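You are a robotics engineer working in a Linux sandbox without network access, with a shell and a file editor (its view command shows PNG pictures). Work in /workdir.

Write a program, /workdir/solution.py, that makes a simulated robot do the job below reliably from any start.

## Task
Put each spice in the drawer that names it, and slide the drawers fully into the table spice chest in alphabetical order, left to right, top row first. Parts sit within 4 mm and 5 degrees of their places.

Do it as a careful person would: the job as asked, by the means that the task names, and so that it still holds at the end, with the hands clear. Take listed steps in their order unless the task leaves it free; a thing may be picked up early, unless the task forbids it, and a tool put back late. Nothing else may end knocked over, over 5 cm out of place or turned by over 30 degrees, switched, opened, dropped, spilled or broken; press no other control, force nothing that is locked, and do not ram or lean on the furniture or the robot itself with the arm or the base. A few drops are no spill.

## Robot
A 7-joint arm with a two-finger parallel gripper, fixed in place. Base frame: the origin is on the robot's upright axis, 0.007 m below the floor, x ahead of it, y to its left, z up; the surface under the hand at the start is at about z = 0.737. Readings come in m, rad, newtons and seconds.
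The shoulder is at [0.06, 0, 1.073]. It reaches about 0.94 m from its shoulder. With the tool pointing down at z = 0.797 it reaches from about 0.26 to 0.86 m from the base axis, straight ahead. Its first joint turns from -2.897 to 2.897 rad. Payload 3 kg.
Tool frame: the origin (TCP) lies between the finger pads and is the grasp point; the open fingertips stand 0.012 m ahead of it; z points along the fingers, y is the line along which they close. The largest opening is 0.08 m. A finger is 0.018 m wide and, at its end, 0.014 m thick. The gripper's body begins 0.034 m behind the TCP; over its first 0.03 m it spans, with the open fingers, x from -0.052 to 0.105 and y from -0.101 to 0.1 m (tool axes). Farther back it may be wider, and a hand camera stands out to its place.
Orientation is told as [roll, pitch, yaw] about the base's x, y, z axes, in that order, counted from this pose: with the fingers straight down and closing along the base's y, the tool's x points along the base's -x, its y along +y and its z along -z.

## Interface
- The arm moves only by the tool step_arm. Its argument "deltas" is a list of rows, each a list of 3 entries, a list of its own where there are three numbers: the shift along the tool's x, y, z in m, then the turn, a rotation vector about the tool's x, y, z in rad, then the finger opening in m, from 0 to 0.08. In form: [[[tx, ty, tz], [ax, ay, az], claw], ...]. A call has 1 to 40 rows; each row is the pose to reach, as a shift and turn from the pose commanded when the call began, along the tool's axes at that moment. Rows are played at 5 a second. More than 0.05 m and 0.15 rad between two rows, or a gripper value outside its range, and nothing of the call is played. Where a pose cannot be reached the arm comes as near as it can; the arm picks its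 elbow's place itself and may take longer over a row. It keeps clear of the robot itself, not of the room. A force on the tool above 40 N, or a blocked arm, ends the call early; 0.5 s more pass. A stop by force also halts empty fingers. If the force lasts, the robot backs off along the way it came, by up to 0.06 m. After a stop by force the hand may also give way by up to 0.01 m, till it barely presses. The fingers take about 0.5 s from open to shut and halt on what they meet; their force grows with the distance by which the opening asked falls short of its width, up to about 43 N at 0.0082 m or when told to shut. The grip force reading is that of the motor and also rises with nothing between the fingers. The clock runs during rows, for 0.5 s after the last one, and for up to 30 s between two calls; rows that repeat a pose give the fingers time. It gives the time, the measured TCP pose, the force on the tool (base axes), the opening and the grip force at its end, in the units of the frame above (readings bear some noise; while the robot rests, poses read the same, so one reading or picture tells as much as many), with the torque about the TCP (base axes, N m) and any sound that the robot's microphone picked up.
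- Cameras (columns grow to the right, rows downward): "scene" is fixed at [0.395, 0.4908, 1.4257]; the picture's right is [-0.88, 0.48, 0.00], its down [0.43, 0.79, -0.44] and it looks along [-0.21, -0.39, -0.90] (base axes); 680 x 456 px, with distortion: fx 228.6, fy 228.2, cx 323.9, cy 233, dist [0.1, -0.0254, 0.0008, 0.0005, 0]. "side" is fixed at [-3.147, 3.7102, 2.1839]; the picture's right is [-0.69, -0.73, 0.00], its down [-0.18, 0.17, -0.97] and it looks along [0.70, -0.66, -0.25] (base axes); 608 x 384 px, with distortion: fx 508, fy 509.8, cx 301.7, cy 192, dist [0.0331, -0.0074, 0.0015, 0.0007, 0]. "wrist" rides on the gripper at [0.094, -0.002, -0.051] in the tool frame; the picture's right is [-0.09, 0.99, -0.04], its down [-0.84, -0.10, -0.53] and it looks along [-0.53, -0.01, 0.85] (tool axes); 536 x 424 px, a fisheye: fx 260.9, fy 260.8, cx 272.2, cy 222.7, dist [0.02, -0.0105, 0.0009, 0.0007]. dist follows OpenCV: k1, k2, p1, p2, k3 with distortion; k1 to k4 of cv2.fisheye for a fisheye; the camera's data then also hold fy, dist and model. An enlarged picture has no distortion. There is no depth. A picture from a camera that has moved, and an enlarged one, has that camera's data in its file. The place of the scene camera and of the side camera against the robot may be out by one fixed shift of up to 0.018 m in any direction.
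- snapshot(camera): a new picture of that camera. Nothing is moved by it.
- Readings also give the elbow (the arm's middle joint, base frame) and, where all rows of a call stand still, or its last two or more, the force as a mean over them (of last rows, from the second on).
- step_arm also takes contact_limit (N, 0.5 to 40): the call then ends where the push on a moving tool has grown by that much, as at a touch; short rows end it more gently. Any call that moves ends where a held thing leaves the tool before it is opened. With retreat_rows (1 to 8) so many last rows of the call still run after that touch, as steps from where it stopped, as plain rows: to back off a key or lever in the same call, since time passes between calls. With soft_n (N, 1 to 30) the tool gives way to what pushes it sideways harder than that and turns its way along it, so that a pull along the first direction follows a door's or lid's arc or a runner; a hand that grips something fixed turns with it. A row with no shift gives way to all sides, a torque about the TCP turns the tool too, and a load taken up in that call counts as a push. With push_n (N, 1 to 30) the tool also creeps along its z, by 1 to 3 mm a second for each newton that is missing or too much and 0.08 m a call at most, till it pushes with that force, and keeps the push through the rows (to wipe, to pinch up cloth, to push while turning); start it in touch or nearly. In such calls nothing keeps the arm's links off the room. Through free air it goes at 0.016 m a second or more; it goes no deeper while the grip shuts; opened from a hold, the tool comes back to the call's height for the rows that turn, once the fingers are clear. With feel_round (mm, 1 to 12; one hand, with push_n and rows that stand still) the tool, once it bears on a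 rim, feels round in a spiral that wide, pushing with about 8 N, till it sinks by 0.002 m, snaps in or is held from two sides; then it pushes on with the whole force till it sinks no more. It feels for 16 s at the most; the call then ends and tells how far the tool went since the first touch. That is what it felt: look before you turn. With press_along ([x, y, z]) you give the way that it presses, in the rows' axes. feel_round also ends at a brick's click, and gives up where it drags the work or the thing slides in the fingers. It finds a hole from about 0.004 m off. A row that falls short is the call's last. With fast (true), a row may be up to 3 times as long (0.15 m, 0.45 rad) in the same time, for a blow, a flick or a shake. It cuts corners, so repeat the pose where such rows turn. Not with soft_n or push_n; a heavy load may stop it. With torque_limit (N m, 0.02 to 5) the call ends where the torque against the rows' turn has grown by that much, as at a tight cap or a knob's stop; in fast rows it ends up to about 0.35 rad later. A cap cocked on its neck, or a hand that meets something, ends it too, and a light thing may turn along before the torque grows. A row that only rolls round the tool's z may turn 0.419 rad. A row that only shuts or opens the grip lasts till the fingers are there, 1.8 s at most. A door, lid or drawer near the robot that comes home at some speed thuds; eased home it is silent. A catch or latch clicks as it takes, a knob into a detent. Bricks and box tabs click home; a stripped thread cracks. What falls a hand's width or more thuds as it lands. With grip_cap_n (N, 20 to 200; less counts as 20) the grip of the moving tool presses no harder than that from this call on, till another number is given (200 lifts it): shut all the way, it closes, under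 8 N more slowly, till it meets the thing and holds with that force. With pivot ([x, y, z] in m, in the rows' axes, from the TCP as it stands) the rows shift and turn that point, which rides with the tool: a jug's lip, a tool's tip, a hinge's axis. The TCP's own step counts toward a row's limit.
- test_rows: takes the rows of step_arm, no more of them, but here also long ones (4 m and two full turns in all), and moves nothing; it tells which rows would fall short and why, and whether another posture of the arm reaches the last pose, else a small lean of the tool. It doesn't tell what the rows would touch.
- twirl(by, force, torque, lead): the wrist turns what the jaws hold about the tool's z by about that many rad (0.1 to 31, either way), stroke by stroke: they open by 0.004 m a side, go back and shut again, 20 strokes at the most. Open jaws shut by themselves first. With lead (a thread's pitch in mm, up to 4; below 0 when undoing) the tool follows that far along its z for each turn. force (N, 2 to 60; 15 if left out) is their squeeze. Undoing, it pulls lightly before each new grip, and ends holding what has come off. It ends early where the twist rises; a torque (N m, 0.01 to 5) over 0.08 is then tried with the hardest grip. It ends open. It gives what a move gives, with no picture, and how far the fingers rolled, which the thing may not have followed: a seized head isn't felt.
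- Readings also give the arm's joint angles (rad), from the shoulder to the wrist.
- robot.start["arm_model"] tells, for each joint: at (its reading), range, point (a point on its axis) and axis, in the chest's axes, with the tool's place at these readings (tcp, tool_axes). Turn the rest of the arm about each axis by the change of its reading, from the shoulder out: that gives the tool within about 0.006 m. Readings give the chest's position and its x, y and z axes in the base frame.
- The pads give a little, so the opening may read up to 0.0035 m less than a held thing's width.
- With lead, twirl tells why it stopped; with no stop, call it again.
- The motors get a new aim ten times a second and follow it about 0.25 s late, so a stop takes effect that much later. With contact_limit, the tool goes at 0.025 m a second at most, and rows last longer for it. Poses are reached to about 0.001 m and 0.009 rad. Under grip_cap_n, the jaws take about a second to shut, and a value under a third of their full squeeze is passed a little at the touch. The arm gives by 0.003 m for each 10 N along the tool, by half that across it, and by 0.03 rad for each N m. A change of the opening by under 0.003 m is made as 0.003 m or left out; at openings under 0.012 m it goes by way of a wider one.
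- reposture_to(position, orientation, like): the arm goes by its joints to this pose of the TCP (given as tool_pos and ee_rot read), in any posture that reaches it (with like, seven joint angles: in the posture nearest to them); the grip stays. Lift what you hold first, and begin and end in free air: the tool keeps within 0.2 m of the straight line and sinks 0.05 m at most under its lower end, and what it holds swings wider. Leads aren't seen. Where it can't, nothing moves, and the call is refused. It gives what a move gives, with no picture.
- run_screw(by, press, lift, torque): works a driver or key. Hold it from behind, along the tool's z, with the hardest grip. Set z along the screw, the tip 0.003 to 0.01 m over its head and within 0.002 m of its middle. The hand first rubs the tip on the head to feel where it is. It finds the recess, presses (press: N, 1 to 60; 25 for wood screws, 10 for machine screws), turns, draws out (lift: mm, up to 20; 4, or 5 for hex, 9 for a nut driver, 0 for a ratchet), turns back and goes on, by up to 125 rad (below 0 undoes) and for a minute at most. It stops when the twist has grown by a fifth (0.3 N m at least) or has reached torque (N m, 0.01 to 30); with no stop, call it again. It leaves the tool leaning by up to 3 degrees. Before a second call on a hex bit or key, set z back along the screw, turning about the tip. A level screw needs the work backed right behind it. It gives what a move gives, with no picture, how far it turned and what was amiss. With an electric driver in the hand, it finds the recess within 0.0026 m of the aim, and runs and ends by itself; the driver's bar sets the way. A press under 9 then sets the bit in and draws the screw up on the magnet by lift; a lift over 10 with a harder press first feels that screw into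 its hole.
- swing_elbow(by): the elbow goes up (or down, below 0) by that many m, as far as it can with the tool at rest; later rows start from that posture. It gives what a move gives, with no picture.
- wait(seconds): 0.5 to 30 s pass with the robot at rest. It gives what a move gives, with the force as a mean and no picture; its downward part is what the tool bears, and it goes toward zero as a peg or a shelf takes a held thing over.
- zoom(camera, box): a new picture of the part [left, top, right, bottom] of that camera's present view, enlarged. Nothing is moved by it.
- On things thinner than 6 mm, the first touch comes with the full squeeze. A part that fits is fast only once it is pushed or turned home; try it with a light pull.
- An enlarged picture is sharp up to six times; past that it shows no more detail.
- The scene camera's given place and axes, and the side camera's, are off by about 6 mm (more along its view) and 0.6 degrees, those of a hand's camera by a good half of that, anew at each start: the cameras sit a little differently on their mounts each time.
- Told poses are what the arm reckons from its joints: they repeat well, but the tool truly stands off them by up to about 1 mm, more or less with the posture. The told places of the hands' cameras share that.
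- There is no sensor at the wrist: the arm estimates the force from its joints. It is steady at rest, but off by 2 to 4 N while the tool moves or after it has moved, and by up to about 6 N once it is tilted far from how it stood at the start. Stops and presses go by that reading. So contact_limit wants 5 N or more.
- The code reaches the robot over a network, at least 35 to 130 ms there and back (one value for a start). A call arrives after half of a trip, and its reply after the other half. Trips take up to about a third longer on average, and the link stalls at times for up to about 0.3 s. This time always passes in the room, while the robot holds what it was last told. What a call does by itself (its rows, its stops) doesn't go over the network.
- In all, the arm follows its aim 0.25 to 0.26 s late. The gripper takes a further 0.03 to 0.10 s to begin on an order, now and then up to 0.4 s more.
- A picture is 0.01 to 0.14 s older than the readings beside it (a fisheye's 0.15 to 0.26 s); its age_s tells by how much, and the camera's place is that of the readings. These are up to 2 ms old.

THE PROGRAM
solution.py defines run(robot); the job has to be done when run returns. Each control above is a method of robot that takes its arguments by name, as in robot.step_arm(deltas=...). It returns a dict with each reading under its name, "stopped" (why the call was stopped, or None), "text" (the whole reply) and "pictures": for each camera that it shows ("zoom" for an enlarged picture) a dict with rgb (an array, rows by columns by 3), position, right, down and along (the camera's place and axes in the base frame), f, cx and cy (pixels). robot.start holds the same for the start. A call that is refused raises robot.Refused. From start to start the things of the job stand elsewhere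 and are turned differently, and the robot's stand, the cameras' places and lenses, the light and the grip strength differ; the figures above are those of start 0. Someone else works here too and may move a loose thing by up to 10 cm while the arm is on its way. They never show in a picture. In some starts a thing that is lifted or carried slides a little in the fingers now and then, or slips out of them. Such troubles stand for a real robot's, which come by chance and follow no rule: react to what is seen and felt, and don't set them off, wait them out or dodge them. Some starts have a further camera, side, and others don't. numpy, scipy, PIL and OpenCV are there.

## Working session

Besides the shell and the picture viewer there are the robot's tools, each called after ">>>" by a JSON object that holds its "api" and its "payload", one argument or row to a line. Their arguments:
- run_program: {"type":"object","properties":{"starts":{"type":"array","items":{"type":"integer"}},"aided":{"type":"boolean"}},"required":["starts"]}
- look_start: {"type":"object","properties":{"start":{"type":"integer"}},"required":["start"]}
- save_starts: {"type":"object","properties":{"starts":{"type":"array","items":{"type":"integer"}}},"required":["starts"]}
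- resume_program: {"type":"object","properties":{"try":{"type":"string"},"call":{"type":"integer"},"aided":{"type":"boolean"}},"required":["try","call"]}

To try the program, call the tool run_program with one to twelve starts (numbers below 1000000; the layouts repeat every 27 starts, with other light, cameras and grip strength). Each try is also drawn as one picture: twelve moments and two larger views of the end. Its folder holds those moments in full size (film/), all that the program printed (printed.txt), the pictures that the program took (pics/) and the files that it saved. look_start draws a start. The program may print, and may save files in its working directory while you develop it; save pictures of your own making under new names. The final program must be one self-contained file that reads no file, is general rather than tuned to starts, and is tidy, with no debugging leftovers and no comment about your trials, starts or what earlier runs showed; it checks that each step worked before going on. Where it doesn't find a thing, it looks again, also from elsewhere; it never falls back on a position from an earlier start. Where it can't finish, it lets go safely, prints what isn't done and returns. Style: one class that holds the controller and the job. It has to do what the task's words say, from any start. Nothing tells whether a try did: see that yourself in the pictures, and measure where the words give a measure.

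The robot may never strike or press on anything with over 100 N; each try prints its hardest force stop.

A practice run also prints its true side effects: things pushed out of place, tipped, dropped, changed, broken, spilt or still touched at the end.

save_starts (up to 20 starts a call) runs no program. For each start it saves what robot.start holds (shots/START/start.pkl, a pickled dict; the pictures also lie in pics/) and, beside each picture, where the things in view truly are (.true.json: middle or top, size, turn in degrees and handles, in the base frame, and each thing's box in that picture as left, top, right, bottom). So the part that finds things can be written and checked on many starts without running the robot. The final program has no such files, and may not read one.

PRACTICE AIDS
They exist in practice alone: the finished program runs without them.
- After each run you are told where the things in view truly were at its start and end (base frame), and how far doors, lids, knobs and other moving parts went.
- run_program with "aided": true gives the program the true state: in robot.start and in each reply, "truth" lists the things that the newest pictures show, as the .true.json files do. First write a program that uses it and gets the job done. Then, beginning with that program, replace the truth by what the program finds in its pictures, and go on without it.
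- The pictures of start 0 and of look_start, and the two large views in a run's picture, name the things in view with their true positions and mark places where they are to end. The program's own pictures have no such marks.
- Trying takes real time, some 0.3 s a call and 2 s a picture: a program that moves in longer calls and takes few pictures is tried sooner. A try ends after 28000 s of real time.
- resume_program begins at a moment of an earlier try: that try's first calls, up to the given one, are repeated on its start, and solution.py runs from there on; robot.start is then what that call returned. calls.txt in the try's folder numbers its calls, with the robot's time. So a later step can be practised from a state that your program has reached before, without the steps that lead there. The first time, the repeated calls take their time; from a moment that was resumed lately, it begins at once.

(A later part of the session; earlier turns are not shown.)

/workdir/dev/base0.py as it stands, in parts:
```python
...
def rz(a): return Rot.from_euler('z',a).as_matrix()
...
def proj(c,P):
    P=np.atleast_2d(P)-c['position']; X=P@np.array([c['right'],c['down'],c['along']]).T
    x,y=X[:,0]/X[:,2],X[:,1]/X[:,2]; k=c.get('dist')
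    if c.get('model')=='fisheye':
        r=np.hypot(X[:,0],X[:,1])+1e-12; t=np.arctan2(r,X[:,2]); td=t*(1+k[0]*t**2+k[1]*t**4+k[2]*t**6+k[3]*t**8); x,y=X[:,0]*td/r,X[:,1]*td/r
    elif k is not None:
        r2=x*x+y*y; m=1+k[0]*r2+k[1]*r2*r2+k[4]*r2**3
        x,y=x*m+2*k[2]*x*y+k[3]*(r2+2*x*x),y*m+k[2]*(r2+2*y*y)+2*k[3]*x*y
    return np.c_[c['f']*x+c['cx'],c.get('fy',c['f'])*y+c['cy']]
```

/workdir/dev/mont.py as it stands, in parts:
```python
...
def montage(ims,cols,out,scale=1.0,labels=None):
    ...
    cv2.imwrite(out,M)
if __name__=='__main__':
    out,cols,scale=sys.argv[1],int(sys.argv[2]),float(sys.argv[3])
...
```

View /workdir/view/a.png

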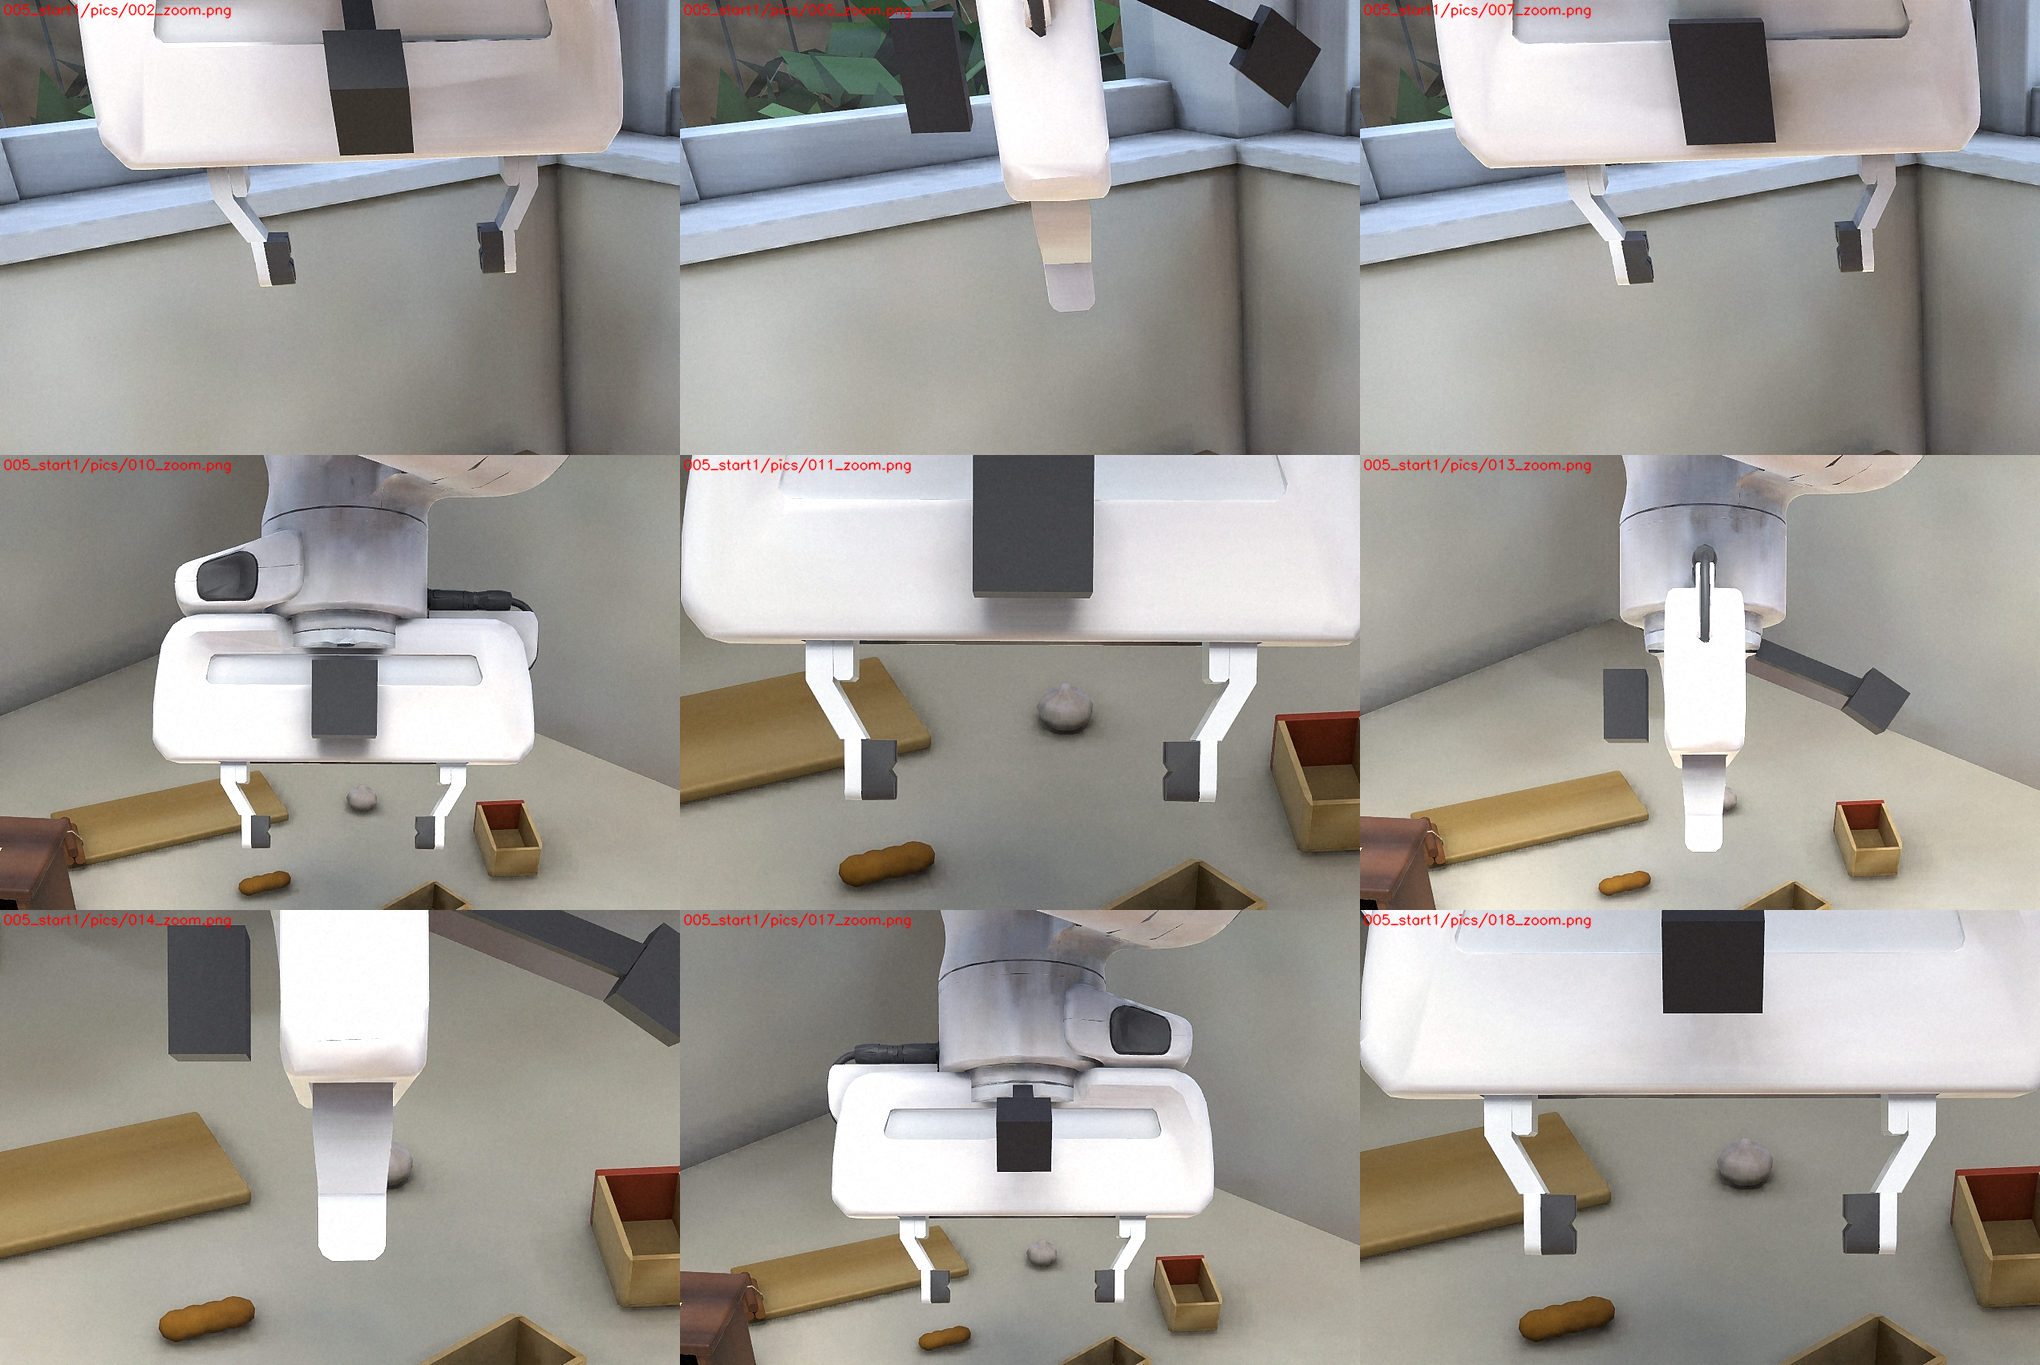

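View /workdir/view/b.png

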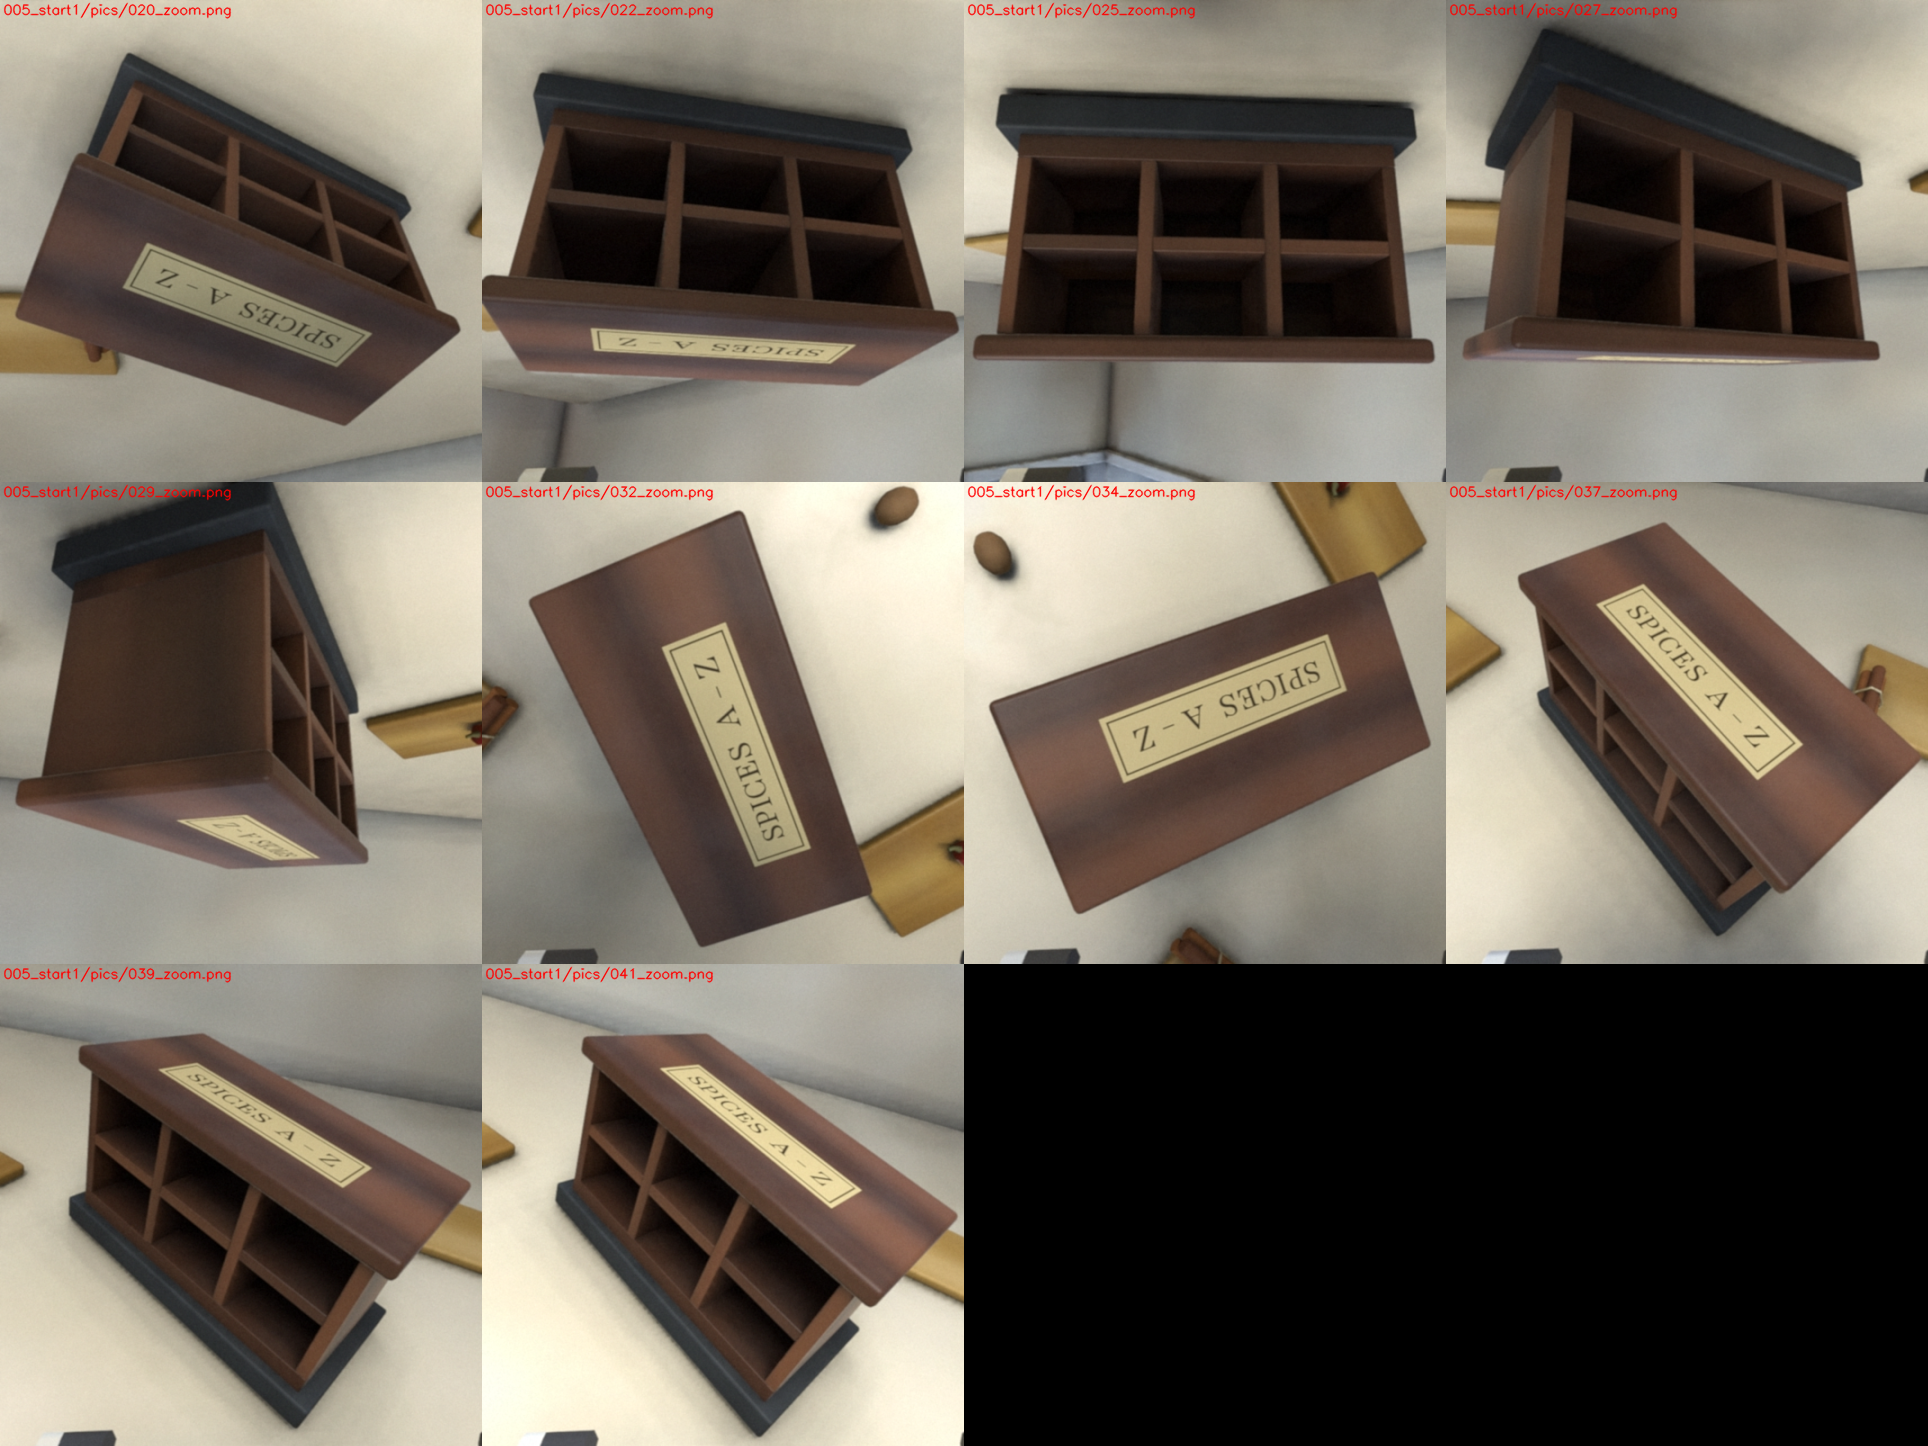

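View /workdir/view/c.png

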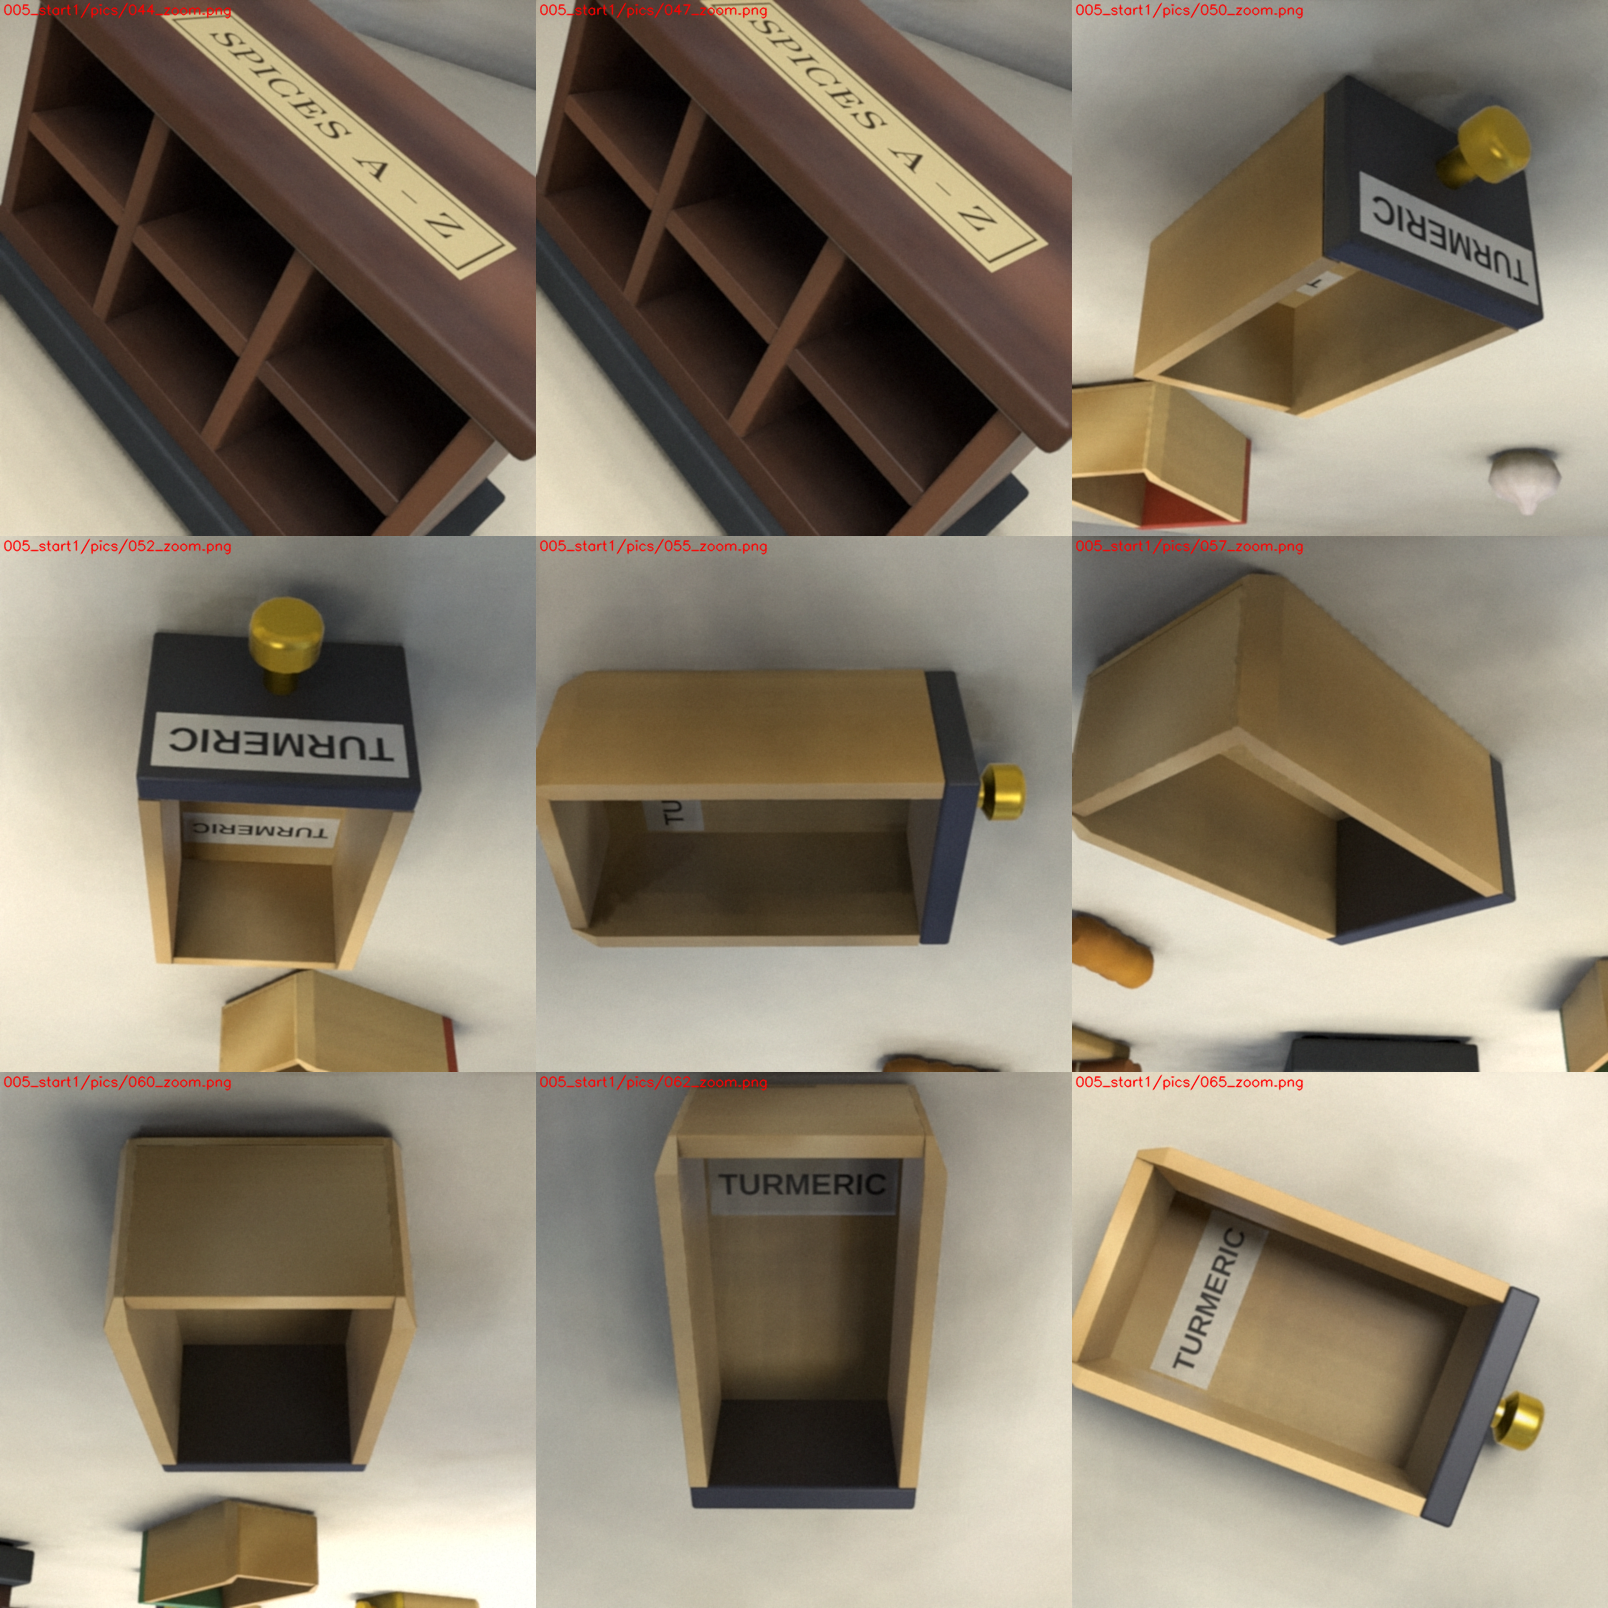

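```bash
cd /workdir; cat > dev/measure.py <<'E'
import sys,glob,pickle; sys.path.insert(0,'/workdir/dev')
from base0 import *; from mont import montage
from scipy.optimize import least_squares
from scipy.ndimage import map_coordinates
def load(run,idx): return [pickle.load(open(glob.glob(f'{run}/x{i:03d}_*')[0],'rb')) for i in idx]
def cam(d,cal):
    c=dict(d['pic']); A=np.array([c['right'],c['down'],c['along']]).T
    c['position']=c['position']+A@cal[:3]; A=A@Rot.from_rotvec(cal[3:6]).as_matrix(); c['right'],c['down'],c['along']=A.T; c['f']=c['f']*(1+cal[6]); return c
def rect(a0,a1,b0,b1,f): return [(f(a0,b0),f(a1,b0)),(f(a1,b0),f(a1,b1)),(f(a1,b1),f(a0,b1)),(f(a0,b1),f(a0,b0))]
def chest(D):
    g=type('o',(),D); E=[]
    for c in (-1,0,1):
        for z0,z1 in ((g.z0,g.z1),(g.z2,g.z3)):
            e=rect(c*g.pitch-g.sw,c*g.pitch+g.sw,z0,z1,lambda a,b:(a,g.face,b)); E+=e if z0==g.z0 else [e[0],e[1],e[3]]
    E+=rect(-g.lx,g.lx,g.ly0,g.ly1,lambda a,b:(a,b,g.H))
    E+=rect(-g.tx,g.tx,-g.ty,g.ty,lambda a,b:(a,b,g.H-.0006))[1:]
    E+=[((-g.tx,-g.ty,g.z3),(g.tx,-g.ty,g.z3))]
    for s in(-1,1): E+=[((s*g.bx,g.face,g.pz),(s*g.bx,g.face,g.z3)),((s*g.bx,g.back,g.pz),(s*g.bx,g.back,g.z3)),((s*g.bx,g.face,g.pz),(s*g.bx,g.back,g.pz))]
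    E+=[((-g.bx,g.face,g.pz),(g.bx,g.face,g.pz))]
    E+=rect(-g.px,g.px,g.py0,g.py1,lambda a,b:(a,b,0.0005))
    B=[((-g.tx,-g.ty,g.z3),(g.tx,g.ty,g.H-.0006)),((-g.bx,g.face,0),(g.bx,g.back,g.z3)),((-g.px,g.py0,0),(g.px,g.py1,g.pz))]
    return np.array(E),np.array(B)
def drawer(D):
    g=type('o',(),D); E=[]
    E+=rect(-g.fw,g.fw,0,g.ft,lambda a,b:(a,b,g.fh))
    E+=rect(-g.fw,g.fw,0,g.fh,lambda a,b:(a,0,b))[:2]+rect(-g.fw,g.fw,0,g.fh,lambda a,b:(a,0,b))[3:]
    E+=rect(-g.l1,g.l1,g.l2,g.l3,lambda a,b:(a,0,b))
    E+=rect(-g.m1,g.m1,g.m2,g.m3,lambda a,b:(a,b,g.fl))
    for s in (-1,1):
        E+=[((s*g.w,g.ft,g.h),(s*g.w,g.c,g.h)),((s*g.wi,g.ft,g.h),(s*g.wi,g.c,g.h)),((s*g.w,g.ft,0),(s*g.w,g.c,0)),((s*g.w,g.ft,0),(s*g.w,g.ft,g.h)),((s*g.wi,g.ft,g.fl),(s*g.wi,g.ft,g.h)),((s*g.w,g.c,g.h),(s*g.we,g.L,g.hb))]
    E+=[((-g.wi,g.L,g.hb),(g.wi,g.L,g.hb)),((-g.wi,g.Li,g.hb),(g.wi,g.Li,g.hb)),((-g.wi,g.L,g.zb),(g.wi,g.L,g.zb)),((-g.wi,g.ft,g.fl),(g.wi,g.ft,g.fl))]
    B=[((-g.fw,0,0),(g.fw,g.ft,g.fh)),((-g.w,0,0),(-g.wi,g.c,g.h)),((g.wi,0,0),(g.w,g.c,g.h)),((-g.we,g.Li,g.zb),(g.we,g.L,g.hb)),((-g.w,0,0),(g.w,g.c,g.fl)),((-.007,-.018,.006),(.007,0,.02))]
    return np.array(E),np.array(B)
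def hidden(P,o,B,m=0.0004):
    d=o-P; lo=(B[:,None,0]+m-P)/d; hi=(B[:,None,1]-m-P)/d
    t0=np.minimum(lo,hi).max(2); t1=np.maximum(lo,hi).min(2); return ((t1>t0)&(t1>0)).any(0)
def pts(E,n=14):
    t=np.linspace(.1,.9,n)[None,:,None]; return (E[:,:1]*(1-t)+E[:,1:]*t).reshape(-1,3),np.repeat(E[:,1]-E[:,0],n,0)
def fit(ds,model,D,pose,cal,wins,calw,out):
    keys=list(D); x=np.r_[pose,cal,[D[k] for k in keys],np.zeros(3*len(ds))]; x0=x.copy(); nk=len(keys)
    def W(x):
        E,B=model(dict(zip(keys,x[11:]))); P,T=pts(E); R=rz(x[3]); return P,B,P@R.T+x[:3],T@R.T,R
    def C(i,x):
        c=cam(ds[i],x[4:11]); c['position']=c['position']+x[11+nk+3*i:14+nk+3*i]; return c
    for w in wins:
        P,B,Q,T,R=W(x); obs=[]
        for i,d in enumerate(ds):
            c=C(i,x); im=np.sqrt(cv2.GaussianBlur(c['rgb'].astype(np.float32),(0,0),.8)+4)
            u=proj(c,Q); t=proj(c,Q+T*.01)-u; t/=np.linalg.norm(t,axis=1)[:,None]; n=t[:,::-1]*[1,-1]
            v=~hidden(P,R.T@(c['position']-x[:3]),B)&(u>8).all(1)&(u<526).all(1)
            s=np.arange(-w-1,w+1.01,.25); S=u[:,None]+n[:,None]*s[None,:,None]
            pr=sum(np.stack([map_coordinates(im[...,k],[S[...,1]+a*t[:,None,1],S[...,0]+a*t[:,None,0]],order=1,mode='nearest') for k in range(3)],-1) for a in(-3,-1.5,0,1.5,3))/5
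            g=np.linalg.norm(pr[:,8:]-pr[:,:-8],axis=2); s=s[4:-4]; k=(g*np.exp(-.3*(s/w)**2)).argmax(1); v&=(k>0)&(k<len(s)-1)&(g.max(1)>.3)
            obs.append((v,(u+n*s[k][:,None])[v],n[v]))
        def res(x):
            Q=W(x)[2]; return np.concatenate([((proj(C(i,x),Q[v])-u)*n).sum(1) for i,(v,u,n) in enumerate(obs)])
        sg=np.r_[[1]*4,calw,[.005]*nk,[.0001]*(3*len(ds))]
        for it in range(5):
            r=res(x); J=np.stack([(res(x+1e-6*e)-r)/1e-6 for e in np.eye(len(x))],1); wt=1/(1+(r/max(.5,w/5))**2)
            x=x-np.linalg.solve(J.T@(J*wt[:,None])+np.diag(1/sg**2),J.T@(wt*r)+(x-x0)/sg**2)
        print(w,len(r),np.median(abs(r)).round(2),x[:11].round(4))
    print({k:round(float(v)*1000,1) for k,v in zip(keys,x[11:])}); print((x[11+nk:].reshape(-1,3)*1000).round(1).tolist())
    ims=[]; Q=W(x)[2]
    for i,d in enumerate(ds):
        im=d['pic']['rgb'][...,::-1].copy()
        for u in proj(C(i,x),Q[obs[i][0]]): cv2.circle(im,tuple((u*16).astype(int).tolist()),16,(0,255,0),-1,cv2.LINE_AA,4)
        ims.append(im)
    montage(ims[:6],3,out); return x
if __name__=='__main__':
    D=dict(z0=.026,z1=.064,z2=.07,z3=.109,pitch=.056,sw=.0255,face=-.041,lx=.05,ly0=-.03,ly1=-.002,H=.119,tx=.0945,ty=.048,bx=.087,back=.042,pz=.016,px=.0945,py0=-.048,py1=.048)
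    x=fit(load('runs/005_start1',range(10,20)),chest,D,[.72,.334,.734,np.radians(-135)],np.zeros(7),[14,12,10,8,6,4,3,2,2],[.003]*3+[.006]*3+[1e-5],'view/a.png')
    D=dict(fw=.0235,ft=.006,fh=.0335,l1=.021,l2=.022,l3=.032,m1=.019,m2=.055,m3=.067,fl=.003,w=.0232,wi=.02,c=.073,h=.032,we=.021,L=.078,Li=.075,hb=.03,zb=.001)
    fit(load('runs/005_start1',range(22,29)),drawer,D,[.5,.034+.03,x[2],np.pi],x[4:11],[14,12,10,8,6,4,3,3,2],[.003]*3+[.006]*3+[1e-5],'view/b.png')
E
python3 dev/measure.py
```

```text
14 3775 0.63 [ 7.2040e-01  3.3330e-01  7.3510e-01 -2.3566e+00  1.4000e-03 -1.2000e-03
  3.8000e-03 -3.4000e-03 -3.3000e-03 -2.1000e-03 -0.0000e+00]
12 3953 0.45 [ 7.2040e-01  3.3330e-01  7.3450e-01 -2.3573e+00  1.6000e-03 -1.4000e-03
  2.2000e-03 -3.8000e-03 -3.8000e-03 -1.3000e-03 -0.0000e+00]
10 3935 0.39 [ 7.2040e-01  3.3320e-01  7.3440e-01 -2.3579e+00  1.6000e-03 -1.3000e-03
  2.4000e-03 -3.4000e-03 -4.0000e-03 -1.0000e-03 -0.0000e+00]
8 3970 0.34 [ 7.2040e-01  3.3320e-01  7.3450e-01 -2.3584e+00  1.6000e-03 -1.3000e-03
  2.9000e-03 -3.0000e-03 -4.1000e-03 -6.0000e-04 -0.0000e+00]
6 3874 0.31 [ 7.2040e-01  3.3320e-01  7.3470e-01 -2.3593e+00  1.7000e-03 -1.2000e-03
  3.5000e-03 -3.0000e-03 -4.3000e-03 -1.0000e-04 -0.0000e+00]
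4 3907 0.27 [ 7.2040e-01  3.3330e-01  7.3490e-01 -2.3594e+00  1.7000e-03 -1.1000e-03
  4.1000e-03 -2.6000e-03 -4.2000e-03  0.0000e+00 -0.0000e+00]
3 3908 0.26 [ 7.2040e-01  3.3330e-01  7.3500e-01 -2.3592e+00  1.7000e-03 -1.1000e-03
  4.3000e-03 -2.3000e-03 -4.1000e-03 -1.0000e-04 -0.0000e+00]
2 3862 0.24 [ 7.2040e-01  3.3330e-01  7.3500e-01 -2.3592e+00  1.7000e-03 -1.0000e-03
  4.4000e-03 -2.2000e-03 -4.0000e-03 -1.0000e-04 -0.0000e+00]
2 3817 0.24 [ 7.2030e-01  3.3340e-01  7.3500e-01 -2.3591e+00  1.7000e-03 -1.0000e-03
  4.3000e-03 -2.4000e-03 -4.0000e-03 -2.0000e-04 -0.0000e+00]
{'z0': 31.6, 'z1': 66.3, 'z2': 66.3, 'z3': 108.6, 'pitch': 55.1, 'sw': 24.1, 'face': -42.5, 'lx': 56.2, 'ly0': -25.1, 'ly1': 3.6, 'H': 119.2, 'tx': 91.8, 'ty': 45.3, 'bx': 85.7, 'back': 43.1, 'pz': 15.5, 'px': 94.9, 'py0': -46.8, 'py1': 48.0}
[[-0.1, 0.0, 0.0], [-0.0, -0.1, 0.0], [-0.1, -0.1, 0.0], [-0.0, -0.0, -0.0], [0.0, 0.0, -0.0], [0.2, 0.0, 0.1], [0.0, 0.3, 0.1], [0.1, -0.1, 0.0], [-0.0, 0.0, -0.1], [-0.1, -0.1, -0.0]]
14 1757 0.47 [ 5.0020e-01  6.5300e-02  7.3460e-01  3.1372e+00  1.6000e-03 -1.7000e-03
  5.5000e-03 -6.7000e-03 -4.8000e-03  3.1000e-03 -0.0000e+00]
12 1819 0.45 [ 5.0040e-01  6.5300e-02  7.3460e-01  3.1355e+00  1.8000e-03 -1.5000e-03
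  5.6000e-03 -5.4000e-03 -6.6000e-03  4.3000e-03 -0.0000e+00]
10 1804 0.36 [ 5.0030e-01  6.5300e-02  7.3460e-01  3.1364e+00  1.7000e-03 -1.4000e-03
  5.5000e-03 -5.1000e-03 -5.7000e-03  3.7000e-03 -0.0000e+00]
8 1843 0.3 [ 5.0030e-01  6.5300e-02  7.3460e-01  3.1377e+00  1.5000e-03 -1.2000e-03
  5.6000e-03 -3.9000e-03 -4.9000e-03  2.6000e-03 -0.0000e+00]
6 1838 0.27 [ 5.0020e-01  6.5300e-02  7.3460e-01  3.1394e+00  1.3000e-03 -1.1000e-03
  5.7000e-03 -3.2000e-03 -3.8000e-03  1.3000e-03 -0.0000e+00]
4 1837 0.26 [ 5.0020e-01  6.5300e-02  7.3460e-01  3.1405e+00  1.2000e-03 -1.1000e-03
  5.6000e-03 -2.9000e-03 -3.0000e-03  7.0000e-04 -0.0000e+00]
3 1840 0.25 [ 5.0010e-01  6.5300e-02  7.3460e-01  3.1416e+00  1.1000e-03 -1.1000e-03
  5.6000e-03 -3.0000e-03 -2.1000e-03 -1.0000e-04 -0.0000e+00]
3 1832 0.25 [ 5.0010e-01  6.5300e-02  7.3460e-01  3.1416e+00  1.1000e-03 -1.2000e-03
  5.6000e-03 -3.2000e-03 -2.1000e-03 -2.0000e-04 -0.0000e+00]
2 1776 0.23 [ 5.0010e-01  6.5300e-02  7.3460e-01  3.1425e+00  1.0000e-03 -1.2000e-03
  5.5000e-03 -3.1000e-03 -1.6000e-03 -8.0000e-04 -0.0000e+00]
{'fw': 23.0, 'ft': 6.1, 'fh': 33.1, 'l1': 21.2, 'l2': 22.4, 'l3': 33.1, 'm1': 19.4, 'm2': 57.7, 'm3': 66.4, 'fl': 3.7, 'w': 23.2, 'wi': 19.5, 'c': 73.2, 'h': 33.3, 'we': 20.9, 'L': 78.8, 'Li': 75.1, 'hb': 30.8, 'zb': 2.0}
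[[-0.1, -0.1, 0.1], [-0.0, 0.1, 0.0], [0.0, 0.0, 0.1], [0.1, -0.1, 0.1], [0.0, -0.1, -0.0], [0.0, -0.1, -0.1], [-0.1, 0.3, -0.1]]
```

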